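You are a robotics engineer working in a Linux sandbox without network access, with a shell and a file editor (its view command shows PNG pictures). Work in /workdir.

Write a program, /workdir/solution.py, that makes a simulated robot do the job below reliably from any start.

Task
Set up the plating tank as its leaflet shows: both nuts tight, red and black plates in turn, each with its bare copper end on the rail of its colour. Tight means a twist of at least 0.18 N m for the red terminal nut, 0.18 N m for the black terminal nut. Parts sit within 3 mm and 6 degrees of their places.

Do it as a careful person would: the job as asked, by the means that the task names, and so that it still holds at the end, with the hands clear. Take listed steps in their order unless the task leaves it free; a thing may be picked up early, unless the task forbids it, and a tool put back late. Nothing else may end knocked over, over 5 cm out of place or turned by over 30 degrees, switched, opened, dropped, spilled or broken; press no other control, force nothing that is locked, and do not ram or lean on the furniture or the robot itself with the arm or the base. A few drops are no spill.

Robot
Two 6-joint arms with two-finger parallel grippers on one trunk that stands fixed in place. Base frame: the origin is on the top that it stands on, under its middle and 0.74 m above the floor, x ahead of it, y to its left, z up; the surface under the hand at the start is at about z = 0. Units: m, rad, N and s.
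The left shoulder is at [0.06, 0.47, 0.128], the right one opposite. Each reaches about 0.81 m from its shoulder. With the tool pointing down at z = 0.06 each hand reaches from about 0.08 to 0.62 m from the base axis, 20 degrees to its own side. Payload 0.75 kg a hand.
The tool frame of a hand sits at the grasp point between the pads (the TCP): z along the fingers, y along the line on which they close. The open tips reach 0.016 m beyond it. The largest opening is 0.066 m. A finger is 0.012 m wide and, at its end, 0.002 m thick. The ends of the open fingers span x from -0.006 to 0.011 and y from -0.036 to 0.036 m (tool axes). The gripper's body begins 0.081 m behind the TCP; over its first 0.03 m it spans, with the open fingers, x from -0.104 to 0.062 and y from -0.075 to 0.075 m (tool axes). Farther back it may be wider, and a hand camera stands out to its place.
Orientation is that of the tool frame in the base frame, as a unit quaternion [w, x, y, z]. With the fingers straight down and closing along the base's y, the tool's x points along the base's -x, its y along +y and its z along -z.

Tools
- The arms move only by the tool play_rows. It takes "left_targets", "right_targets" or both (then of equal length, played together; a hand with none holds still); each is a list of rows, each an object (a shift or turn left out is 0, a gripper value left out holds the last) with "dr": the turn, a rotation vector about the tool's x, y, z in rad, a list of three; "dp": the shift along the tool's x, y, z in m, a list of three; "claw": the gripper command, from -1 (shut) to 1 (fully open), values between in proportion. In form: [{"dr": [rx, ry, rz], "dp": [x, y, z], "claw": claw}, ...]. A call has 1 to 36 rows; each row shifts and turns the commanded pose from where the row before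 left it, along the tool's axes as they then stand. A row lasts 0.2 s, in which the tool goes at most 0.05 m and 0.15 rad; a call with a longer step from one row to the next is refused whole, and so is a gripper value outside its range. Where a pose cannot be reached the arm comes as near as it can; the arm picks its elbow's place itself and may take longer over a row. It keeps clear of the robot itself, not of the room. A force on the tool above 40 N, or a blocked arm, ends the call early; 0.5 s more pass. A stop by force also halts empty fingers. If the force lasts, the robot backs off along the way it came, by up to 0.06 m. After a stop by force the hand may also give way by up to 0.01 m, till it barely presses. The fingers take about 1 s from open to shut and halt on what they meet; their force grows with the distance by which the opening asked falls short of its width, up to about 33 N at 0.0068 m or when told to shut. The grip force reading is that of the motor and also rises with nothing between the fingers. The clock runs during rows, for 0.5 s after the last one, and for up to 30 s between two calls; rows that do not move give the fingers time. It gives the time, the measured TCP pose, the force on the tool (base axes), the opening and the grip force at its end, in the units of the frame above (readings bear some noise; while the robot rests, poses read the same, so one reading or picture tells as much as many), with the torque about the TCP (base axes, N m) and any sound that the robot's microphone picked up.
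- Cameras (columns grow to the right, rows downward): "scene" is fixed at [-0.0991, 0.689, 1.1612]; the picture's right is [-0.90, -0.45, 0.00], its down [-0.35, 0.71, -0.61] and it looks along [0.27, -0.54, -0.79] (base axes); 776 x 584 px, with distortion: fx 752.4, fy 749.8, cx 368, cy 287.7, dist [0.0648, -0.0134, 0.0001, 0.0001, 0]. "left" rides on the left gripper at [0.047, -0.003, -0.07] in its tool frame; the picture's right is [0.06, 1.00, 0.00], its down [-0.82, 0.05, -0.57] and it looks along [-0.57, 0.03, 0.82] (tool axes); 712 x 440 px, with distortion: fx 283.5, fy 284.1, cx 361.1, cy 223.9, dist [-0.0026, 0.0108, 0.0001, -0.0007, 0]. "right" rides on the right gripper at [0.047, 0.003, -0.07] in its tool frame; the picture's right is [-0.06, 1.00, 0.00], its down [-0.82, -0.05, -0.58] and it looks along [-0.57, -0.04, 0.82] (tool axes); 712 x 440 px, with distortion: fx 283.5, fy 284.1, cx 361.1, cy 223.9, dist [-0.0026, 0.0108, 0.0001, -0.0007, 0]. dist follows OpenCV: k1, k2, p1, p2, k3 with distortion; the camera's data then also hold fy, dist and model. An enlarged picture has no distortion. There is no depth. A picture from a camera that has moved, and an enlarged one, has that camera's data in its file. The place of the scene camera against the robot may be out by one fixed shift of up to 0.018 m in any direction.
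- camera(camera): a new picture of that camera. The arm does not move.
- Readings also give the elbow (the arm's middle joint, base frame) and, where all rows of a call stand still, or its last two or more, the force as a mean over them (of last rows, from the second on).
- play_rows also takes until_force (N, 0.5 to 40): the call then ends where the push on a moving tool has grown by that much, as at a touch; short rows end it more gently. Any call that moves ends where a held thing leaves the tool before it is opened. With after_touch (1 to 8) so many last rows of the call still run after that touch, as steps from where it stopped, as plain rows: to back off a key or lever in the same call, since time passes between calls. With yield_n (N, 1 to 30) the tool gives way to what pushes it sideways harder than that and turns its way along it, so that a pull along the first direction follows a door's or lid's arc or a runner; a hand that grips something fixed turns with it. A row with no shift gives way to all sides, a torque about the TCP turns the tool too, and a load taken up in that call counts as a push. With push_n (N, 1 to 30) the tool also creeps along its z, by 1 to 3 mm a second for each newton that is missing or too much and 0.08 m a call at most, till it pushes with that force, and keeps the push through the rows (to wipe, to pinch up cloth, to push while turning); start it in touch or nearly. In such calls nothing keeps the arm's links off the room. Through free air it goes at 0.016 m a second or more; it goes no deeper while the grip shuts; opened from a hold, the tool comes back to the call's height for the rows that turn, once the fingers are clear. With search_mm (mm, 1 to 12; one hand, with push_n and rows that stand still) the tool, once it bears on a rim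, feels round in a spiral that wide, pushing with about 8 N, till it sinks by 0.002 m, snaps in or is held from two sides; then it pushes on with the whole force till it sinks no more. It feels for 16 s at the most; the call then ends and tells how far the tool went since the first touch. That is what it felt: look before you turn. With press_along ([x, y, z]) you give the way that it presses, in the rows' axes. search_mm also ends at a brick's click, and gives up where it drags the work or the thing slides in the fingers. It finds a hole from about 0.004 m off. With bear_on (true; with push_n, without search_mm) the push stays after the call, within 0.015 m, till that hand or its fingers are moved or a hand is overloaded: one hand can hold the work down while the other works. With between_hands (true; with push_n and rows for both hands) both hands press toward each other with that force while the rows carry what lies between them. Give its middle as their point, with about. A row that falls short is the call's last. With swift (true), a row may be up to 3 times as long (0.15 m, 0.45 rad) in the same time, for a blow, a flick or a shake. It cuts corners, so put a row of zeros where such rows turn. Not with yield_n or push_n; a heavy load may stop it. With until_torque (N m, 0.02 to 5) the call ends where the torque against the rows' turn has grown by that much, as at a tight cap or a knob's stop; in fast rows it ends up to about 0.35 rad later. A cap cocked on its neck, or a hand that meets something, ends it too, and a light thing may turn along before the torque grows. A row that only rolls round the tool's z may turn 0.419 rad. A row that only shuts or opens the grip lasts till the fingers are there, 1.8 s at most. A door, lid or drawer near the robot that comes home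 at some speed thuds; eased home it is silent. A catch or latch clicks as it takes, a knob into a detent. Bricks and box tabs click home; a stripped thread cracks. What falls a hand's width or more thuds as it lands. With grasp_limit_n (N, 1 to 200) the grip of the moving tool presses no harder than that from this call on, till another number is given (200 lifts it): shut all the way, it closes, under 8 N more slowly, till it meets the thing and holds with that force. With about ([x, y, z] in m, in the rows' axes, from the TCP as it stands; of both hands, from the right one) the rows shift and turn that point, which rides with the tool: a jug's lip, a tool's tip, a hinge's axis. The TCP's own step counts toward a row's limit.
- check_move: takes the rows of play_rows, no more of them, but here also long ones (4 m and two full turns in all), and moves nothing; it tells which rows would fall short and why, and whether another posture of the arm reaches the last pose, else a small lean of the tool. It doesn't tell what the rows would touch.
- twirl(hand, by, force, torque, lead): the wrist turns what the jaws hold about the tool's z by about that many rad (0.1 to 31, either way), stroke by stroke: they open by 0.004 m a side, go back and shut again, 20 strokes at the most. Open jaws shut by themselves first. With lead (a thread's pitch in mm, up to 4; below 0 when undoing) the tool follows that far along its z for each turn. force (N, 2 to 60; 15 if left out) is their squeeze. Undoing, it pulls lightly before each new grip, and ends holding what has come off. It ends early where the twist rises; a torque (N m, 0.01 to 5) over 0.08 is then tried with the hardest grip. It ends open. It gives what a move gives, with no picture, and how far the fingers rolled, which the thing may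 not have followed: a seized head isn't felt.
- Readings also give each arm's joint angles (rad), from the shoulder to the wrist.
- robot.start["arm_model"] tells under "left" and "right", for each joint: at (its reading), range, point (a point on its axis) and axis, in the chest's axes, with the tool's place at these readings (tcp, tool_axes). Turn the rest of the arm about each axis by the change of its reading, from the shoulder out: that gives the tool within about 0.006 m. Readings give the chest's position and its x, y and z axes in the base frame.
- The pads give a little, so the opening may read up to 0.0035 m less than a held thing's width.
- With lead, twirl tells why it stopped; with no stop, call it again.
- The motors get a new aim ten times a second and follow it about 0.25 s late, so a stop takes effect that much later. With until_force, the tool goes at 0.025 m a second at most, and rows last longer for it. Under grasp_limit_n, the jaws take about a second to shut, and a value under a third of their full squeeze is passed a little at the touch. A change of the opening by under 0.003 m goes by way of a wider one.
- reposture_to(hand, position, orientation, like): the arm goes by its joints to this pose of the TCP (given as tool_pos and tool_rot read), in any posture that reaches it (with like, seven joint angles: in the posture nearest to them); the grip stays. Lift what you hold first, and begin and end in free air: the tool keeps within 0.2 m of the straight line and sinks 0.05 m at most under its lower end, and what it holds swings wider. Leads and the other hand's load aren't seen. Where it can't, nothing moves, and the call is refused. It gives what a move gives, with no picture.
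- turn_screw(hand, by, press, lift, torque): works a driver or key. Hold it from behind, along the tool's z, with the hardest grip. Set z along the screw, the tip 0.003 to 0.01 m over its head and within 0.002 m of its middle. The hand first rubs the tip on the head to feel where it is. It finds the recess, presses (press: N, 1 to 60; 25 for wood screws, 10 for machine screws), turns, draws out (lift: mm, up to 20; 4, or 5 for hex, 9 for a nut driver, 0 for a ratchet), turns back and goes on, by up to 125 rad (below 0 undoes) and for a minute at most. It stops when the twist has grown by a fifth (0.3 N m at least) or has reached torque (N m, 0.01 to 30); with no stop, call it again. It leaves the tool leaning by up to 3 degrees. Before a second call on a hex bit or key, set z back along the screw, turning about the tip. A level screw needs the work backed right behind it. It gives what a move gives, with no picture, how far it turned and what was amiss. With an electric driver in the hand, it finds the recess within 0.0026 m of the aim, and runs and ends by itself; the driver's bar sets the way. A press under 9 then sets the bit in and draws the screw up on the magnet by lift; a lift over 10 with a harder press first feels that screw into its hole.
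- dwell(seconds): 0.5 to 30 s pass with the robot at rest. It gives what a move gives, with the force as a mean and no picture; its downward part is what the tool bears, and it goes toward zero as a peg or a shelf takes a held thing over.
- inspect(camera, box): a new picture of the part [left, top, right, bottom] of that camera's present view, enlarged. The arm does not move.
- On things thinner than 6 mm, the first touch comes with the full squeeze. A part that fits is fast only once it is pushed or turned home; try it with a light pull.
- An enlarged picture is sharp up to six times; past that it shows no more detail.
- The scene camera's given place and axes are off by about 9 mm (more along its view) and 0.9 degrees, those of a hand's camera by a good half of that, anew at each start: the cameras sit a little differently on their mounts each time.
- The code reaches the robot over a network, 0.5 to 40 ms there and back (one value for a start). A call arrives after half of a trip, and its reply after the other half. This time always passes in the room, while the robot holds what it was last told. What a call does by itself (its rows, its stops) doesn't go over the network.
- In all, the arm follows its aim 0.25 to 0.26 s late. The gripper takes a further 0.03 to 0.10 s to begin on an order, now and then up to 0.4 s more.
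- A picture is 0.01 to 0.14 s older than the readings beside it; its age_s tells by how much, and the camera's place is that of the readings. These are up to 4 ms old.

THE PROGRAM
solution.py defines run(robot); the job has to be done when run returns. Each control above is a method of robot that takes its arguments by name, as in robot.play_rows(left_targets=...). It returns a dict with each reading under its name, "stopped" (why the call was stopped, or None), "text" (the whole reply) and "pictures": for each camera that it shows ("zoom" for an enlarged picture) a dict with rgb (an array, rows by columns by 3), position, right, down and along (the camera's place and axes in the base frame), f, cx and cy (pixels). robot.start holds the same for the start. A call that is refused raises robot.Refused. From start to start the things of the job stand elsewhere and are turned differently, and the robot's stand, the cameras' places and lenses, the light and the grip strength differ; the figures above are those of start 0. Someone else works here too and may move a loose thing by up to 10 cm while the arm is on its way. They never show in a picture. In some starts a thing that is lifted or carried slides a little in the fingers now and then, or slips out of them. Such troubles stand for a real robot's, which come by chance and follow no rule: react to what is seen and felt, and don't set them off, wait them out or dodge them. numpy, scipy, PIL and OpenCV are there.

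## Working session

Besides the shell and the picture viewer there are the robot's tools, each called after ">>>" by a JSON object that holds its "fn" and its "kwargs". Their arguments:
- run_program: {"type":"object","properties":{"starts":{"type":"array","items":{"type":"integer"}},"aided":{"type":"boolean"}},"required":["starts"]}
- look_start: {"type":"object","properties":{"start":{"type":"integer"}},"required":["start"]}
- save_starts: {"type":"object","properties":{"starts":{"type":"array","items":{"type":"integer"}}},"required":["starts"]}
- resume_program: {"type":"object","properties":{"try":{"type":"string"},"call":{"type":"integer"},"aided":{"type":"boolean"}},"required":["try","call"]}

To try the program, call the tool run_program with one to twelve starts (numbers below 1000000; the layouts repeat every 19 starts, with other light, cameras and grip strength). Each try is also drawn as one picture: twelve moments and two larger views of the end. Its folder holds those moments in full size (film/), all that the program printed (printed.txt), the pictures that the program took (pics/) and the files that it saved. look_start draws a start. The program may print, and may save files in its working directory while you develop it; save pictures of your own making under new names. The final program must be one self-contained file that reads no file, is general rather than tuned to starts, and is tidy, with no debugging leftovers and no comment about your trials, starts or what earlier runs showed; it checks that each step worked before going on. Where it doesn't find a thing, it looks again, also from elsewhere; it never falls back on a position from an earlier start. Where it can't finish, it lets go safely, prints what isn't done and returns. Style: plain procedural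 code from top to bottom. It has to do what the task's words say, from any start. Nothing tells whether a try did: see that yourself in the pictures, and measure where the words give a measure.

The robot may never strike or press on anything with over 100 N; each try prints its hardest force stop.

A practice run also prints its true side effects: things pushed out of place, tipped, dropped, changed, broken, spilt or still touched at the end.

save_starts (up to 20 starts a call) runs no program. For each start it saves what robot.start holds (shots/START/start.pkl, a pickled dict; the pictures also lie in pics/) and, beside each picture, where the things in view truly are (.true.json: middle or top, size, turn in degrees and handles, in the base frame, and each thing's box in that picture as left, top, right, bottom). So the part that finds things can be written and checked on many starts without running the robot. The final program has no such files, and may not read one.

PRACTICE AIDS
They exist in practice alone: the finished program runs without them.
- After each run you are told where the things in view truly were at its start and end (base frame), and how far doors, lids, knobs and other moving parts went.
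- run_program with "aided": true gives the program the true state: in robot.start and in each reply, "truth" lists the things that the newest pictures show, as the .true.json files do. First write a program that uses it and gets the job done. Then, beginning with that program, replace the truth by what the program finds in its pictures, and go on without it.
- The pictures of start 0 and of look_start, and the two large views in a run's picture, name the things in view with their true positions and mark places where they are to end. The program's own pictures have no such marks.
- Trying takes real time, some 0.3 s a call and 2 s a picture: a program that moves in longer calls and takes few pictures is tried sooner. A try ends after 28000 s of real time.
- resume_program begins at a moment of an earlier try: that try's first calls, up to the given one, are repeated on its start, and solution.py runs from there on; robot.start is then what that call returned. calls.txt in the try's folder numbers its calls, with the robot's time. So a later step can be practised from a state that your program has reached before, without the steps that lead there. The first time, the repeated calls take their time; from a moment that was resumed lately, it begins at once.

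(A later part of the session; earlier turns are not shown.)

```bash
cd /workdir; ls; wc -l src/*.py; cat mk.sh; ls runs | tail -30
```

```text
__pycache__
ba.py
dev.py
e1.py
e2.py
e3.py
e4.py
e5.py
e6.py
ed.py
exp_base.py
exp_kin.py
fin.py
kin0.py
kin_test.py
lg.sh
mk.sh
mod0.py
mont.py
off.py
pics
plot.py
pm.py
runs
shots
solution.py
src
src_ctx3
src_ctx5
src_ctx6
start0
survey
sv.py
t1.py
t10.py
t11.py
t12.py
t13.py
t14.py
t15.py
t16.py
t17.py
t18.py
t19.py
t2.py
t20.py
t21.py
t22.py
t23.py
t24.py
t25.py
t26.py
t27.py
t28.py
t29.py
t3.py
t30.py
t4.py
t5.py
t6.py
t7.py
t8.py
t9.py
v
vis0.py
z_dev.py
z_e10.py
z_e11.py
z_e12.py
z_e7.py
z_e8.py
z_e9.py
z_res.py
   91 src/a_head.py
  158 src/b_shapes.py
   57 src/c_kin.py
  247 src/d_vision.py
  185 src/e_find.py
  124 src/g_setup.py
  232 src/h_move.py
   71 src/i_look.py
  153 src/j_plan.py
  200 src/k_steps.py
   98 src/l_nuts.py
  123 src/m_job.py
 1739 total
#!/bin/bash
cd /workdir; cat src/[a-y]_*.py z_dev.py "$@" > solution.py; python -m py_compile solution.py
017_start5
018_start5
019_start5
020_start5
021_start5
022_start114
022_start115
022_start116
022_start117
022_start118
022_start119
022_start120
022_start121
022_start122
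022_start123
022_start124
022_start125
023_start0
024_start126
024_start127
024_start128
024_start129
024_start130
024_start131
024_start132
024_start133
024_start135
024_start138
024_start141
024_start143
```

```bash
cd /workdir; cat src/a_head.py src/b_shapes.py src/c_kin.py
```

```text
"""Sets up the plating tank as its leaflet shows.

The parts are found with the two hand cameras by fitting solid models to the edges in the pictures. One Kalman
filter holds the parts' poses together with the errors of the arms and the camera mounts, so every look also
calibrates the robot. Each part is then picked, looked at in the fingers, lowered into its place and checked.
"""
from types import SimpleNamespace as Record

import cv2
import numpy as np
from numpy.linalg import inv, norm
from scipy.optimize import linear_sum_assignment
from scipy.spatial import ConvexHull
from scipy.spatial.transform import Rotation

MM = 0.001
DEG = np.pi / 180
UP = np.array([0.0, 0.0, 1.0])

world = Record()


class Trouble(Exception):
    """A step did not go as planned."""


# ---------------------------------------------------------------- geometry

def pose(position=(0, 0, 0), rotation=np.eye(3)):
    matrix = np.eye(4)
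    matrix[:3, :3] = rotation
    matrix[:3, 3] = position
    return matrix


def rot_x(angle):
    c, s = np.cos(angle), np.sin(angle)
    return np.array([[1, 0, 0], [0, c, -s], [0, s, c]])


def rot_y(angle):
    c, s = np.cos(angle), np.sin(angle)
    return np.array([[c, 0, s], [0, 1, 0], [-s, 0, c]])


def rot_z(angle):
    c, s = np.cos(angle), np.sin(angle)
    return np.array([[c, -s, 0], [s, c, 0], [0, 0, 1]])


def skew(v):
    return np.array([[0, -v[2], v[1]], [v[2], 0, -v[0]], [-v[1], v[0], 0]])


def twist(x):
    """The pose of a shift x[:3] and a rotation vector x[3:]."""
    return pose(x[:3], cv2.Rodrigues(np.array(x[3:], float))[0])


def between(a, b):
    """The shift and rotation vector that lead from pose a to pose b, in a's axes."""
    step = inv(a) @ b
    r = step[:3, :3]
    axis = np.array([r[2, 1] - r[1, 2], r[0, 2] - r[2, 0], r[1, 0] - r[0, 1]]) / 2
    angle = np.arctan2(norm(axis), (np.trace(r) - 1) / 2)
    return np.r_[step[:3, 3], axis / np.sinc(angle / np.pi) if angle < 3 else cv2.Rodrigues(r)[0][:, 0]]


def adjoint(matrix):
    """Carries a small shift and turn from a pose's own axes into its parent's."""
    r = matrix[:3, :3]
    return np.block([[r, skew(matrix[:3, 3]) @ r], [np.zeros((3, 3)), r]])


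def apply(matrix, points):
    return np.asarray(points) @ matrix[:3, :3].T + matrix[:3, 3]


def raised(matrix, height):
    return pose(UP * height) @ matrix


def tilt_of(matrix):
    return np.arccos(np.clip(matrix[2, 2], -1, 1))


def spread(shift_mm, turn_deg):
    """The covariance of a pose from its standard deviations."""
    return np.diag(np.r_[np.ones(3) * shift_mm * MM, np.ones(3) * turn_deg * DEG] ** 2)


# ---------------------------------------------------------------- shapes (mm)

# Mean and width of log(red / green), log(green / blue) and log brightness of each surface.
TONES = {
    'red': (1.0, 0.19, 5.05, 0.2, 0.14, 0.5),
    'copper': (0.53, 0.58, 4.95, 0.13, 0.17, 0.55),
    'orange': (0.65, 0.97, 5.3, 0.13, 0.25, 0.4),
    'yellow': (0.2, 1.45, 5.3, 0.12, 0.4, 0.4),
    'green': (-0.68, 0.52, 4.75, 0.22, 0.14, 0.45),
    'blue': (-0.34, -0.42, 4.8, 0.15, 0.1, 0.45),
    'black': (0.06, 0.11, 3.95, 0.085, 0.09, 0.5),
    'grey': (0.03, 0.08, 4.65, 0.08, 0.08, 0.33),
    'white': (0.05, 0.12, 5.35, 0.08, 0.11, 0.33),
    'steel': (0, 0, 4.8, 0.2, 0.2, 1.2),
    'dot': (0, 0, 4.5, 9, 9, 9),
    'pit': (0, 0, 4.5, 9, 9, 9),
    'hole': (0, 0, 4.5, 9, 9, 9),
    'blind': (0, 0, 4.5, 9, 9, 9),
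}
COLOUR = {name: index for index, name in enumerate(TONES)}
TONE_TABLE = np.array(list(TONES.values()), 'f4')


def box(x0, x1, y0, y1, z0, z1):
    return [(x, y, z) for x in (x0, x1) for y in (y0, y1) for z in (z0, z1)]


def ring(radius, z, count, x=0, y=0):
    return [(x + radius * np.cos(a), y + radius * np.sin(a), z) for a in np.arange(count) * 2 * np.pi / count]


def lathe(x, y, profile, count=20):
    return [point for radius, z in profile for point in ring(radius, z, count, x, y)]


def hole(x, y, radius, z, look='hole'):
    return look, lathe(x, y, [(radius, z - 0.05), (radius, z + 0.05)], 20 if radius > 2 else 6)


def make_shape(solids, marks=(), step=3):
    """A model of convex solids, each (colour, corners), with points along their edges.

    The marks, each (colour, points, wanted), say where a picture should and should not show a colour.
    """
    shape, rows = Record(solids=[], source=solids), []
    for index, (colour, corners) in enumerate(solids):
        corners = np.array(corners, float) * MM
        hull = ConvexHull(corners)
        normals = hull.equations[:, :3]
        shape.solids.append(Record(colour=COLOUR[colour], corners=corners,
                                   planes=np.unique(hull.equations.round(6), axis=0)))
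        for face, triangle in enumerate(hull.simplices):
            for corner, other in enumerate(hull.neighbors[face]):
                a, b = corners[np.delete(triangle, corner)]
                length = norm(b - a)
                if other > face and normals[face] @ normals[other] < 0.99999 and length > 0.4 * MM:
                    count = max(1, round(length / MM / step))
                    rows += [[*(a + (b - a) * (k + 0.5) / count), *(b - a) / length, *normals[face], *normals[other],
                              length / count, index, COLOUR[colour]] for k in range(count)]
    rows = np.array(rows)
    shape.points, shape.along, shape.side_a, shape.side_b = np.split(rows[:, :12], 4, axis=1)
    shape.length, shape.solid, shape.colour = rows[:, 12], rows[:, 13].astype(int), rows[:, 14].astype(int)
    shape.corners = np.vstack([solid.corners for solid in shape.solids])
    shape.middles = np.array([solid.corners.mean(0) for solid in shape.solids])[shape.solid]
    shape.marks = [(COLOUR[colour], np.array(points, 'f4') * MM, wanted) for colour, points, wanted in marks]
    return shape


def tank_shape(parts=()):
    """Origin: the middle of the rim's top; +x: the end with two holes and the nuts; +y: the red side."""
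    solids = [hole(-107, 0, 7.7, 0), hole(107, 18, 5.7, 0), hole(107, -18, 3.7, 0),
              ('white', box(-130, 130, -62, 62, -95.5, -81.5))]
    solids += [('blind' if colour == 'grey' else colour, apply(part.pose, np.array(corners) * MM) / MM)
               for part in parts for colour, corners in part.shape.source if colour != 'dot']
    for s, colour in ((1, 'red'), (-1, 'black')):
        solids += [('grey', box(-124, 124, s * 40, s * 60, -7, 0)), ('grey', box(s * 96, s * 124, -40, 40, -15.6, 0)),
                   (colour, box(-90, 90, s * 45.3, s * 60.3, -0.05, 0.1))]
        solids += [('steel', lathe(x, s * 50, [(3, 0), (3, 7.2), (1.75, 12.4)], 12)) for x in (-104, 104)]
    xs = (12, -81, -60, -36, -12, 36, 60, 81)
    marks = [('red', [(x, 53, 0) for x in xs], True), ('black', [(x, -53, 0) for x in xs], True),
             ('red', [(-97, 56, 0), (97, 56, 0)], False), ('red', [(x, y, 0) for x in xs[1::2] for y in (40, 66)], False)]
    return make_shape(solids, marks)


def sparger_shape():
    """Origin: the middle of the pipe ring's underside; the riser stands at -x."""
    solids = [('grey', lathe(-88, 0, [(5, 8), (5, 95.2)], 16)), ('blue', lathe(-88, 0, [(7, 95.2), (7, 120), (5.6, 122)]))]
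    for s in (1, -1):
        solids += [('grey', [(z, x, y) for x, y, z in lathe(s * 32, 5, [(5, -92), (5, 92)], 16)]),
                   ('grey', [(x, z, y) for x, y, z in lathe(s * 88, 5, [(5, -36), (5, 36)], 16)])]
        solids += [hole(x, s * 32, 1.2, 10, 'dot') for x in range(-72, 73, 16)]
    xs = (-70, -35, 0, 35, 70)
    marks = [('blue', [(-88, 0, 117), (-88, 0, 102)], True),
             ('grey', [(x, y, 5) for x in xs for y in (-32, 32)] + [(88, -15, 5), (88, 15, 5)], True),
             ('grey', [(x, y, 5) for x in xs[1:] for y in (-46, -18, 18, 46)], False)]
    return make_shape(solids, marks)


def rail_shape(colour):
    """Origin: the middle of the underside; x along the rail."""
    solids = [('copper', box(-113.8, 113.8, -6.75, 6.75, 0, 5)), hole(-104, 0, 3.75, 5), hole(104, 0, 3.75, 5)]
    for s in (1, -1):
        for x in (0, 24, 48, 72):
            profile = [(x + 4.6, 5), (x + 4.6, 10), (x + 6.75, 13)]
            profile += [(x + 19.4, 5), (x + 19.4, 10), (x + 17.25, 13)] if x < 72 else [(85.9, 5), (84.6, 13)]
            solids.append((colour, [(s * x, y, z) for x, z in profile for y in (-6.8, 6.8)]))
    marks = [(colour, [(x, 0, 10) for x in (12, -12, 36, -36, 60, -60, 81, -81)], True),
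             ('copper', [(x, 0, 4) for x in (0, 24, -24, 48, -48, 72, -72)], True),
             ('copper', [(x, 0, 4) for x in (-110.5, -95, 95, 110.5)], True),
             ('copper', [(-120, 0, 4), (120, 0, 4)], False)]
    return make_shape(solids, marks)


def nut_shape(colour):
    """Origin: the middle of the boss's underside."""
    solids = [(colour, lathe(0, 0, [(11.8, 6), (12.8, 7), (12.8, 15.8), (11.8, 16.8)], 24)),
              (colour, lathe(0, 0, [(6.8, 0), (6.8, 6)])), hole(0, 0, 3.3, 16.8, 'pit'), hole(0, 0, 3.3, 0, 'pit')]
    marks = [(colour, [(7, 0, 11.5)] + ring(10, 11.5, 12)[k::3] + ring(6.5, 11.5, 6)[k::3], True) for k in range(3)]
    return make_shape(solids, marks + [(colour, ring(19, 11.5, 8), False)])


def plate_shape(colour):
    """Origin: the middle of the bar's underside; +x: the bare copper end."""
    tab = box(-15.8, 15.8, -3.05, 3.05, 7.1, 26.5) + box(-14.9, 14.9, -3.95, 3.95, 7.1, 26.5)
    solids = [('copper', box(-30.5, 62, -3.85, 3.85, 0, 7.1)), ('white', box(-62, -30.5, -3.85, 3.85, 0, 7.1)),
              (colour, tab + box(-14, 14, -2.15, 2.15, 7.1, 27.4)),
              ('steel', box(-38, 38, -1.1, 1.1, -63, 0) + box(-34, 34, -1.1, 1.1, -69, 0))]
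    marks = [(colour, [(x, 0, 22) for x in (0, -12, 12)], True), ('copper', [(x, 0, 4) for x in (28, 43, 58)], True),
             ('white', [(x, 0, 4) for x in (-36, -47, -58)], True), ('copper', [(68, 0, 4), (-36, 0, 4)], False)]
    return make_shape(solids, marks)


def probe_shape(colour, cap, stem):
    """Origin: the tip."""
    solids = [(colour, lathe(0, 0, [(cap, 60), (cap, 87.7), (cap - 1.5, 90)])),
              ('steel', lathe(0, 0, [(stem - 1.35, 0), (stem, 2), (stem, 60)], 16))]
    marks = [(colour, [(0, 0, 86), (0, 0, 65)] + ring(cap - 3, 76, 4), True), (colour, ring(cap + 9, 76, 6), False)]
    return make_shape(solids, marks)


def leaflet_shape():
    """Origin: the middle of the lower edge; z up the board, which faces -x."""
    paper = [(0, y, 4) for y in (0, -180, -90, 90, 180)] + [(0, y, z) for y in (190, 75, -66, -204) for z in (50, 130)]
    drawings = [(0, y, z) for y in (-85, -135, -185) for z in (28, 66)] + [(0, y, 62) for y in (-25, 0, 25)]
    beside = [(-10, y, -10) for y in (0, -180, -90, 90, 180)] + [(0, y, z) for y in (-225, 225) for z in (20, 70)]
    return make_shape([('white', box(0, 1, -210, 210, 0, 300))],
                      [('white', paper, True), ('white', drawings, False), ('white', beside, False)], step=6)


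def finger_solids(opening, tip=(-1.6, 8.4)):
    """The fingers in the tool frame at an opening in mm, each as its wedge and the bulge behind it."""
    wedge = box(*tip, 0, 1.75, 15.9, 15.9) + box(-18.8, 17.8, 4.8, 22.5, -31.6, -31.6)
    bulge = [(x, y, z) for x, z in ((17, -29.5), (24, -37), (28, -48), (24, -57), (-20, -30), (-32, -52), (-25, -77),
                                    (15, -77)) for y in (3, 42)]
    return [(colour, [(x, s * (y + opening / 2), z) for x, y, z in part])
            for s in (1, -1) for colour, part in (('black', wedge), ('blind', bulge))]


# ---------------------------------------------------------------- arm kinematics

LOWEST = np.array([-2.0, -1.2, 0.30, -2.2, 0.25, -3.0])
HIGHEST = np.array([2.0, 1.2, 2.9, 2.2, 2.15, 3.0])
UPPER_ARM = np.array([0.0595, 0, 0.3])
FOREARM = 0.3
HAND = 0.1998


def chain(arm, q):
    """The nominal tool pose at joint angles q, and its motion (shift at the origin, turn) for each joint."""
    s = -arm.side
    waist = rot_z(s * q[0])
    upper = waist @ rot_y(q[1])
    elbow = arm.shoulder + upper @ UPPER_ARM
    fore = upper @ rot_y(q[2]) @ rot_z(s * q[3])
    wrist = elbow + fore[:, 2] * FOREARM
    hand = fore @ rot_y(q[4]) @ rot_z(s * q[5])
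    axes = np.array([s * UP, waist[:, 1], waist[:, 1], s * fore[:, 2], fore[:, 1], s * hand[:, 2]])
    points = np.array([arm.shoulder, arm.shoulder, elbow, wrist, wrist, wrist])
    return pose(wrist + hand[:, 2] * HAND, hand), np.c_[np.cross(points, axes), axes].T


def nominal_joints(arm, tool):
    """The joint angles of a nominal tool pose, or None beyond the arm's length."""
    s = -arm.side
    wrist = tool[:3, 3] - HAND * tool[:3, 2] - arm.shoulder
    upper, crook = norm(UPPER_ARM), np.arctan2(UPPER_ARM[0], UPPER_ARM[2])
    cosine = (wrist @ wrist - upper ** 2 - FOREARM ** 2) / (2 * upper * FOREARM)
    if abs(cosine) > 1:
        return None
    waist, bend = np.arctan2(wrist[1], wrist[0]), np.arccos(cosine)
    pitch = np.arctan2(norm(wrist[:2]), wrist[2]) - np.arctan2(FOREARM * np.sin(bend), upper + FOREARM * cosine)
    w = (rot_z(waist) @ rot_y(pitch + bend)).T @ tool[:3, :3]
    return np.array([s * waist, pitch - crook, bend + crook, s * np.arctan2(w[1, 2], w[0, 2]),
                     np.arccos(np.clip(w[2, 2], -1, 1)), s * np.arctan2(w[2, 1], -w[2, 0])])


def tool_pose(arm, q=None):
    """Where the tool truly is at the joint readings q (by default the present ones)."""
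    return arm.base @ chain(arm, (arm.q if q is None else q) + arm.offset)[0]


def joints(arm, tool, margin=0.0):
    """The joint readings at which the tool truly has this pose, or None if it is out of reach."""
    q = nominal_joints(arm, inv(arm.base) @ tool)
    if q is None:
        return None
    q = q - arm.offset
    return q if (q > LOWEST + margin).all() and (q < HIGHEST - margin).all() else None


def pointing(yaw, lean=0.0):
    """Fingers down, with the camera on the side of the yaw and the tips leaning toward that side."""
    return rot_z(yaw) @ rot_y(-lean) @ np.diag([1.0, -1.0, -1.0])
```

```bash
cd /workdir; cat src/d_vision.py src/e_find.py
```

```text
# ---------------------------------------------------------------- pictures

NEAR_BOX = [118, 0, 594, 294]
WIDE_BOX = [0, 0, 712, 440]


def take_view(arm, crop=WIDE_BOX):
    picture = world.robot.inspect(camera=arm.name, box=crop)['pictures']['zoom']
    return Record(arm=arm, q=arm.q, image=picture['rgb'].astype('f4'), size=np.array(picture['rgb'].shape[1::-1]),
                  f=picture['f'], centre=np.array([picture['cx'], picture['cy']]), maps={},
                  fingers=make_shape(finger_solids(arm.opening / MM), step=2))


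def camera_pose(view):
    return tool_pose(view.arm, view.q) @ view.arm.eye


def pixels(view, points):
    return points[..., :2] / np.maximum(points[..., 2:], 0.005) * view.f + view.centre


def likeness(rgb, colour):
    """How well pixels match the colours with these indices, from 0 to 1."""
    level = np.log(rgb + 8)
    red, green, blue = level[..., 0], level[..., 1], level[..., 2]
    tone, total = TONE_TABLE[colour], 0
    for k, value in enumerate((red - green, green - blue, np.maximum(np.maximum(red, green), blue))):
        total = total + np.maximum(abs(value - tone[..., k]) / tone[..., k + 3] - 0.7, 0) ** 2
    return np.exp(-0.5 * total)


def colour_map(view, colour):
    """The likeness of a colour all over a picture; -1 on the fingers and on the border."""
    if colour not in view.maps:
        found = cv2.GaussianBlur(likeness(cv2.GaussianBlur(view.image, (0, 0), 0.7), colour), (0, 0), 0.8)
        for solid in view.fingers.solids:
            corners = pixels(view, apply(inv(view.arm.eye), solid.corners)).round().astype('i4')
            cv2.fillConvexPoly(found, cv2.convexHull(corners), -1)
        view.maps[colour] = cv2.rectangle(found, (0, 0), tuple(view.size - 1), -1)
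    return view.maps[colour]


def first_hits(shape, placed, rays):
    """For rays from the camera (z = 1): the depth and the index of the first solid of a shape that they meet."""
    depth, index = np.full(len(rays), np.inf), np.full(len(rays), -1)
    origin, x, y = inv(placed)[:3, 3], rays[:, 0], rays[:, 1]
    for k, solid in enumerate(shape.solids):
        corners = apply(placed, solid.corners)
        flat = corners[:, :2] / np.maximum(corners[:, 2:], 1e-4)
        low, high = flat.min(0), flat.max(0)
        near = np.flatnonzero((x >= low[0]) & (x <= high[0]) & (y >= low[1]) & (y <= high[1]))
        if len(near):
            slope = rays[near] @ (placed[:3, :3] @ solid.planes[:, :3].T) + 1e-12
            cut = -(solid.planes[:, :3] @ origin + solid.planes[:, 3]) / slope
            enter, leave = np.where(slope < 0, cut, 0).max(1), np.where(slope > 0, cut, np.inf).min(1)
            hit = (enter < leave) & (enter < depth[near])
            depth[near[hit]], index[near[hit]] = enter[hit], k
    return depth, index


def scenery(view, but=None):
    """The fingers and the known things that are not in a thing's own model: each (shape, pose in the camera's frame)."""
    to_camera = inv(camera_pose(view))
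    return [(view.fingers, inv(view.arm.eye))] + [
        (thing.shape, inv(view.arm.eye) @ thing.pose if thing.hand is view.arm else to_camera @ world_pose(thing))
        for thing in known_things() if thing is not but and not (thing.done and but is world.tank)]


def outline(view, shape, placed, others):
    """The visible edge points of a shape: indices, normals in the picture, lengths as seen and the colours beyond."""
    sight = shape.points - inv(placed)[:3, 3]
    index = np.flatnonzero(((shape.side_a * sight).sum(1) * (shape.side_b * sight).sum(1) < 0)
                           & (shape.colour != COLOUR['blind']))
    points = apply(placed, shape.points[index])
    uv = pixels(view, points)
    inside = (points[:, 2] > 0.01) & (uv > 4).all(1) & (uv < view.size - 5).all(1)
    index, points = index[inside], points[inside]
    normal = np.cross(shape.along[index], sight[index])
    length = shape.length[index] * norm(normal, axis=1) / norm(sight[index], axis=1)
    normal *= np.sign((normal * (shape.side_a + shape.side_b)[index]).sum(1))[:, None]
    normal = (normal @ placed[:3, :3].T)[:, :2]
    normal /= norm(normal, axis=1)[:, None] + 1e-12
    gap = np.c_[normal, np.zeros(len(index))] * 1.5 / view.f
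    rays = np.vstack([points / points[:, 2:] - gap, points / points[:, 2:] + gap])
    depth, own = first_hits(shape, placed, rays)
    colour = np.array([solid.colour for solid in shape.solids] + [-1])[own]
    for other, there in others:
        other_depth, hit = first_hits(other, there, rays)
        nearer = other_depth < depth - 1.0 * MM
        depth[nearer], own[nearer] = other_depth[nearer], -1
        colours = np.array([COLOUR['blind'] if other is view.fingers else solid.colour for solid in other.solids])
        colour[nearer] = colours[hit[nearer]]
    n = len(index)
    beyond = colour[n:]
    keep = ((own[:n] == shape.solid[index]) & (beyond != shape.colour[index]) & (beyond != COLOUR['blind'])
            & ((depth[n:] > points[:, 2] - 4 * MM) | (own[n:] >= 0)))
    return index[keep], normal[keep], length[keep], beyond[keep]


def find_edges(view, uv, normal, inner, outer, reach):
    """For each outline point: the offset along its normal to the likeliest edge, and that edge's score."""
    steps = np.arange(-reach - 2, reach + 2.1)
    line = uv[:, None] + normal[:, None] * steps[:, None]
    tangent = (normal[:, ::-1] * [1, -1])[:, None]
    profile = sum(cv2.remap(view.image, (line + tangent * side).astype('f4'), None, cv2.INTER_LINEAR,
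                            borderMode=cv2.BORDER_REPLICATE) for side in (-1.5, 0, 1.5)) / 3
    slope = norm(profile[:, 2:] - profile[:, :-2], axis=2)
    before, here, after = slope[:, :-2], slope[:, 1:-1], slope[:, 2:]
    inner, outer = inner[:, None], outer[:, None]
    beyond = np.where(outer >= 0, likeness(profile[:, 4:], outer), 1)
    beyond *= np.where(inner < COLOUR['grey'], 1 - 0.7 * likeness(profile[:, 4:], inner), 1)
    beyond *= (inner != COLOUR['pit']) | (profile[:, :-4].sum(2) < 0.8 * profile[:, 4:].sum(2))
    score = here / (here + 25) * likeness(profile[:, :-4], inner) * (0.15 * (inner != COLOUR['pit']) + 0.85 * beyond)
    score *= ((here >= before) & (here > after) & (here > 7)) * np.exp(-0.7 * (steps[2:-2] / reach) ** 2)
    best = np.arange(len(uv)), score.argmax(1)
    curve = before[best] - 2 * here[best] + after[best] - 1e-6
    return steps[2:-2][best[1]] + np.clip(0.5 * (before[best] - after[best]) / curve, -0.5, 0.5), score[best]


def find_dots(view, uv, reach):
    """For each of these places: the way to the likeliest small dark spot, and that spot's score."""
    if 'dots' not in view.maps:
        down, right = np.gradient(cv2.GaussianBlur(np.log(view.image.sum(2) + 24), (0, 0), 1.0))
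        (yy, xy), xx = np.gradient(down), np.gradient(right, axis=1)
        view.maps['dots'] = np.maximum(xx + yy - np.hypot(xx - yy, 2 * xy), 0)
    ways = np.mgrid[-reach:reach + 0.1:0.5, -reach:reach + 0.1:0.5].reshape(2, -1).T
    found = cv2.remap(view.maps['dots'], (uv[:, None] + ways).astype('f4'), None, cv2.INTER_CUBIC)
    found *= np.exp(-0.7 * (ways ** 2).sum(1) / reach ** 2)
    top = found.max(1, keepdims=True)
    weights = np.maximum(found - 0.6 * top, 1e-9) * (norm(ways - ways[found.argmax(1), None], axis=2) < 2)
    return weights @ ways / weights.sum(1, keepdims=True), 6 * top[:, 0]


def fit_shape(view, shape, start, expected, covariance, others, reaches=(9, 5, 3, 3)):
    """Fits a shape's pose in the camera's frame to a picture, given a prior; tells how much of the outline agrees."""
    placed, prior = start, inv(covariance)
    for turn, reach in enumerate(reaches):
        if turn % 2 == 0:
            index, normal, length, beyond = outline(view, shape, placed, others)
            points = shape.points[index]
            if len(index) < 8:
                return Record(placed=placed, quality=0.0, seen=0.0, support=0.0, shown=0.0, snug=0.0, surprise=0.0)
        uv = pixels(view, apply(placed, points))
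        offset, score = find_edges(view, uv, normal, shape.colour[index], beyond, reach)
        dots = shape.colour[index] == COLOUR['dot']
        if dots.any():
            ways, score[dots] = find_dots(view, pixels(view, apply(placed, shape.middles[index[dots]])), reach)
            offset[dots] = (ways * normal[dots]).sum(1)
        target = uv + normal * offset[:, None]
        trust = np.minimum(score / 0.3, 1) * (score > 0.04) * np.minimum(length / (3 * MM), 1) * (1 + 7 * dots)
        for step in range(5):
            there = apply(placed, points)
            miss = ((target - pixels(view, there)) * normal).sum(1)
            pull = np.c_[normal, -(normal * there[:, :2]).sum(1) / there[:, 2]] * view.f / there[:, 2:] @ placed[:3, :3]
            jacobian = np.c_[pull, np.cross(points, pull)]
            weight = trust / (1 + (miss / max(0.7, reach / 2 * 0.7 ** step)) ** 2) ** 2
            information = jacobian.T @ (jacobian * weight[:, None])
            gradient = jacobian.T @ (weight * miss) - prior @ between(expected, placed)
            placed = placed @ twist(np.linalg.solve(information + prior, gradient))
    agrees = (abs(miss) < np.maximum(1.2, 0.55 * MM * view.f / there[:, 2])) & (score > 0.08)
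    snug = np.average(np.exp(-miss ** 2) * agrees, weights=length * (shape.colour[index] != COLOUR['steel']) + 1e-9)
    support = (length * (1 + 3 * dots))[agrees].sum()
    length = length * ((shape.colour[index] < COLOUR['steel']) + 4 * dots * agrees)
    delta = between(expected, placed)
    return Record(placed=placed, information=information, delta=delta, surprise=delta @ prior @ delta, snug=snug, support=support,
                  quality=length[agrees].sum() / (length.sum() + 1e-9), seen=length[agrees].sum(), shown=length.sum(), uv=pixels(view, there), ok=agrees)


def mark_scores(view, shape, rotations, positions):
    """How well a shape's colour marks agree with a picture, for arrays of poses in the camera's frame."""
    total = 1
    for colour, points, wanted in shape.marks:
        there = (points @ np.swapaxes(rotations, -1, -2).astype('f4')) + positions[..., None, :].astype('f4')
        scale = np.float32(view.f) / np.maximum(there[..., 2], 0.005)
        u, v = (np.clip(there[..., k] * scale + np.float32(view.centre[k] + 0.5), 0, view.size[k] - 1).astype('i4')
                for k in (0, 1))
        value = colour_map(view, colour)[v, u]
        agreement = np.where(value < 0, 0.4, value if wanted else 1 - value).mean(-1)
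        total = total * (0.05 + 0.95 * agreement if wanted else 0.25 + 0.75 * agreement)
    return total


# ---------------------------------------------------------------- the filter

ARM_STATES = 18


def known_things():
    return [thing for thing in world.things if thing.pose is not None and not (thing.seated and world.tank.pose is None)]


def world_pose(thing):
    if thing.hand:
        return tool_pose(thing.hand) @ thing.pose
    return world.tank.pose @ thing.pose if thing.seated else thing.pose


def set_pose(thing, matrix, covariance, hand=None, seated=False):
    """Starts a thing's estimate anew: in the base frame, in the frame of the hand that holds it, or in the tank's."""
    thing.pose, thing.hand, thing.seated = matrix, hand, seated
    world.covariance[thing.slot, :] = 0
    world.covariance[:, thing.slot] = 0
    world.covariance[thing.slot, thing.slot] = covariance


def loosen(thing, covariance):
    world.covariance[thing.slot, thing.slot] += covariance


def expect(view, thing):
    """A thing's pose in the camera's frame, and its Jacobian over the filter's state. No thing: the fingers."""
    arm = view.arm
    jacobian = np.zeros((6, len(world.covariance)))
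    if thing is None:
        placed = inv(arm.eye)
    elif thing.hand is arm:
        placed = inv(arm.eye) @ thing.pose
    else:
        placed = inv(camera_pose(view)) @ world_pose(thing)
        to_thing = -adjoint(inv(world_pose(thing)) @ arm.base)
        jacobian[:, arm.first:arm.first + 6] = to_thing @ chain(arm, view.q + arm.offset)[1]
        jacobian[:, arm.first + 6:arm.first + 12] = to_thing @ adjoint(pose(arm.shoulder))
        if thing.seated:
            jacobian[:, world.tank.slot] = adjoint(inv(thing.pose))
    jacobian[:, arm.first + 12:arm.first + 18] = -adjoint(inv(placed))
    if thing is not None:
        jacobian[:, thing.slot] = np.eye(6)
    doubt, distance = jacobian @ world.covariance @ jacobian.T, norm(placed[:3, 3])
    return placed, jacobian, doubt + 0.01 * np.diag(np.diag(doubt)) + spread(0.15 + 6 * distance ** 2, 0.05 + 0.5 * distance)


def absorb(fit, jacobian, covariance):
    """Takes a fit into the filter."""
    link = world.covariance @ jacobian.T
    change = link @ np.linalg.solve(covariance, fit.delta)
    gain = fit.information @ inv(np.eye(6) + covariance @ fit.information)
    world.covariance -= link @ (gain + gain.T) @ link.T / 2
    for arm in world.arms:
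        offset, base, eye = change[arm.first:arm.first + ARM_STATES].reshape(3, 6)
        arm.offset = arm.offset + offset
        arm.base = arm.base @ pose(arm.shoulder) @ twist(base) @ pose(-arm.shoulder)
        arm.eye = arm.eye @ twist(eye)
    for thing in world.things:
        if thing.pose is not None:
            thing.pose = thing.pose @ twist(change[thing.slot])


# ---------------------------------------------------------------- finding things

# The plates' rack and the probes' holder (mm): how far they go on past the last part, half their width, their height.
STANDS = {'plate': (22, 52, 80), 'probe': (24, 18, 45)}
CELL = 5 * MM
CELLS = np.stack(np.meshgrid(np.arange(0, 0.66, CELL), np.arange(-0.6, 0.6, CELL), 0.0, indexing='ij'), -1)[:, :, 0]


def climb(view, shape, start, covariance, rounds=(1, 0.6, 0.3, 0.15), count=150):
    """Shifts and turns a pose at random, within a covariance, toward a better mark score."""
    root, best, top = np.linalg.cholesky(covariance), start, 0
    for scale in rounds:
        steps = world.random.standard_normal((count, 6)) @ root.T * scale
        steps[0] = 0
        turn = np.cross(np.eye(3), steps[:, None, 3:])
        scores = mark_scores(view, shape, best[:3, :3] @ (np.eye(3) + turn + turn @ turn / 2), apply(best, steps[:, :3]))
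        best, top = best @ twist(steps[scores.argmax()]), scores.max()
    return best, top


def measure(view, thing, tries=0):
    """Fits a thing near where it is expected; tries adds wider searches within its uncertainty."""
    shape = view.fingers if thing is None else thing.model
    expected, jacobian, covariance = expect(view, thing)
    others = [] if thing is None else scenery(view, thing)
    best = fit_shape(view, shape, expected, expected, covariance, others)
    shown = best.shown
    for attempt in range(tries):
        if best.quality > 0.9:
            break
        if shape.marks and attempt % 2:
            start, reaches = climb(view, shape, expected, covariance, count=400)[0], (14, 9, 5, 3, 3)
        else:
            start = expected @ twist(np.linalg.cholesky(covariance) @ world.random.standard_normal(6) * (attempt > 0))
            reaches = (25, 18, 12, 8, 5, 3, 3) if thing else (60, 40, 25, 14, 9, 5, 3)
        fit = fit_shape(view, shape, start, expected, covariance, others, reaches)
        if merit(fit) > 1.03 * merit(best):
            best = fit
    best.jacobian, best.covariance, best.shown = jacobian, covariance, shown
    return best


def merit(fit):
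    return fit.quality * fit.support * (fit.surprise < 30)


def credible(fit, thing):
    return fit.quality > thing.least_quality and fit.seen > thing.least_seen and fit.surprise < 30


def track(view, thing, tries=0):
    """Updates a thing from a picture if it shows there as expected."""
    fit = measure(view, thing, tries)
    if fit.seen: DEBUG("track", thing.name, view.arm.name, fit.quality, fit.seen, fit.surprise, (fit.delta*1000).round(), (np.sqrt(np.diag(fit.covariance))*1000).round())
    if credible(fit, thing):
        absorb(fit, fit.jacobian, fit.covariance)
    return credible(fit, thing)


def calibrate_eye(views):
    """Finds the camera's place on the hand from the fingers, which stay dark while the background changes."""
    view = Record(**vars(views[0]))
    view.image = np.max([v.image for v in views], axis=0)
    fit = measure(view, None, tries=25)
    if fit.quality < 0.75:
        raise Trouble(f'the {view.arm.name} camera does not show its fingers')
    absorb(fit, fit.jacobian, fit.covariance)


def guesses(view, thing, rest):
    """Poses (score, base frame) in a rest at which the thing's marks match a picture."""
    shape, camera = thing.shape, camera_pose(view)
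    colour, anchor = shape.marks[0][0], rest.rotation @ shape.marks[0][1][0]
    height = rest.height + anchor[2]
    step = max(2, round(thing.grain * view.f / (camera[2, 3] - height)))
    uv = np.argwhere(colour_map(view, colour)[::step, ::step] > 0.35)[:, ::-1] * step
    rays = np.c_[(uv - view.centre) / view.f, np.ones(len(uv))]
    sight = rays @ camera[:3, :3].T
    depth = (height - camera[2, 3]) / np.minimum(sight[:, 2], -1e-6)
    spots = camera[:3, 3] + sight * depth[:, None]
    keep = (spots[:, 0] > -0.02) & (spots[:, 0] < 0.72) & (abs(spots[:, 1]) < 0.8) & (depth > 0)
    stands = [(stand, inv(camera) @ there) for kind, stand, there in world.stands if kind != thing.kind]
    for other, there in scenery(view, thing) + stands:
        other_depth, hit = first_hits(other, there, rays)
        keep &= (hit < 0) | (other_depth > depth + 12 * MM)
    spots = world.random.permutation(spots[keep])[:4000]
    if not len(spots):
        return []
    turns = np.array([rot_z(yaw * DEG) for yaw in rest.yaws])
    to_camera = inv(camera)
    rotations = to_camera[:3, :3] @ turns @ rest.rotation
    scores = np.vstack([mark_scores(view, shape, rotations, apply(to_camera, part[:, None] - turns @ anchor))
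                        for part in np.array_split(spots, 1 + len(spots) * len(turns) // 20000)])
    found = []
    while len(found) < 8 and scores.max() > 0.06:
        spot, yaw = np.unravel_index(scores.argmax(), scores.shape)
        found.append((scores.max(), pose(spots[spot] - turns[yaw] @ anchor, turns[yaw] @ rest.rotation)))
        alike = turns[:, :, 0] @ turns[yaw, :, 0] > np.cos(25 * DEG)
        scores[np.ix_(norm(spots - spots[spot], axis=1) < 12 * MM, alike)] = 0
    return found


def upright_doubt(matrix, shift_mm, turn_deg):
    """The covariance of a pose from its standard deviations along and about the axes of its parent frame."""
    to_thing = adjoint(pose(rotation=matrix[:3, :3].T))
    return to_thing @ spread(shift_mm, turn_deg) @ to_thing.T


def rest_covariance(matrix, rest):
    return upright_doubt(matrix, [15, 15, rest.height_doubt], [rest.tilt_doubt, rest.tilt_doubt, 8])


def detect(views, thing, rests):
    """Searches pictures for a thing in any of these rests and starts its estimate at the best match."""
    thing.pose, thing.hand, thing.seated, candidates, best = None, None, False, [], None
    for view in views:
        to_camera = inv(camera_pose(view))
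        for rest in rests:
            for score, matrix in guesses(view, thing, rest):
                doubt = spread(2, 1) + rest_covariance(matrix, rest) / 4
                start, score = climb(view, thing.shape, to_camera @ matrix, doubt)
                candidates.append((score, view, rest, matrix, start))
    candidates.sort(key=lambda candidate: -candidate[0])
    for score, view, rest, matrix, start in candidates[:60 if thing.kind == 'nut' else 14]:
        if best and best[0] > 0.9 * score ** 0.3:
            break
        set_pose(thing, matrix, rest_covariance(matrix, rest))
        expected, jacobian, covariance = expect(view, thing)
        fit = fit_shape(view, thing.model, start, expected, covariance, scenery(view, thing))
        worth = fit.snug * rest.odds * score ** 0.3 * min(1, fit.seen / thing.least_seen / 2)
        DEBUG('cand', thing.name, score, tilt_of(matrix)/DEG, fit.snug, fit.quality, fit.seen, getattr(fit,'surprise',0), matrix[:3, 3])
        spot = (camera_pose(view) @ fit.placed)[:3, 3]
        taken = any(other is not thing and other.kind == thing.kind and norm(world_pose(other)[:3, 3] - spot) < 10 * MM
                    for other in known_things())
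        if credible(fit, thing) and not taken and (best is None or worth > best[0]):
            best = worth, view, rest, matrix, fit, jacobian, covariance
    thing.pose = None
    if best is None:
        return False
    worth, view, rest, matrix, fit, jacobian, covariance = best
    set_pose(thing, matrix, rest_covariance(matrix, rest))
    absorb(fit, jacobian, covariance)
    DEBUG('found', thing.name, worth, fit.quality, fit.seen)
    for other in views:
        if other is not view and thing.kind != 'leaflet':
            track(other, thing, tries=8 if thing is world.tank else 2)
    return True


def note_stands(kind):
    """Puts a box where the upright things of a kind stand in a row: the plates' rack or the probes' holder."""
    spots = np.array([thing.pose[:3, 3] for thing in world.things if thing.kind == kind and thing.pose is not None
                      and not thing.seated and thing.hand is None and tilt_of(thing.pose) < 15 * DEG])
    if len(spots) == sum(thing.kind == kind for thing in world.things):
        half_length, half_width, height = STANDS[kind]
        middle = spots.mean(0) * [1, 1, 0]
        along = np.linalg.svd((spots - middle)[:, :2])[2][0]
        reach = (spots - middle)[:, :2] @ along / MM
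        shape = make_shape([('white', box(reach.min() - half_length, reach.max() + half_length, -half_width, half_width,
                                          0, height))])
        world.stands = [stand for stand in world.stands if stand[0] != kind]
        world.stands.append((kind, shape, pose(middle, rot_z(np.arctan2(along[1], along[0])))))


def find_things(views):
    """Searches pictures for all things whose places are not known."""
    for thing in world.things:
        rests = [rest for rest in thing.rests if not rest.fallen or thing.failures or thing.origin is not None]
        if thing.pose is None and detect(views, thing, rests) and thing.kind in STANDS:
            note_stands(thing.kind)


def map_table(views):
    """Marks the cells of the table that have its own colour in at least one picture."""
    world.bare = np.zeros(CELLS.shape[:2], bool)
    for arm in world.arms:
        tints = []
        for view in (view for view in views if view.arm is arm):
            uv = pixels(view, apply(inv(camera_pose(view)), CELLS)).astype('f4')
            level = np.log(cv2.remap(cv2.blur(view.image, (3, 3)), uv, None, cv2.INTER_LINEAR) + 8)
            shown = cv2.remap(colour_map(view, COLOUR['white']) + 1, uv, None, cv2.INTER_NEAREST) > 0.5
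            tints.append(np.where(shown, level[..., 0] - level[..., 2], np.nan))
        world.bare |= (abs(np.array(tints) - np.nanpercentile(tints, 30)) < 0.09).any(0)
```

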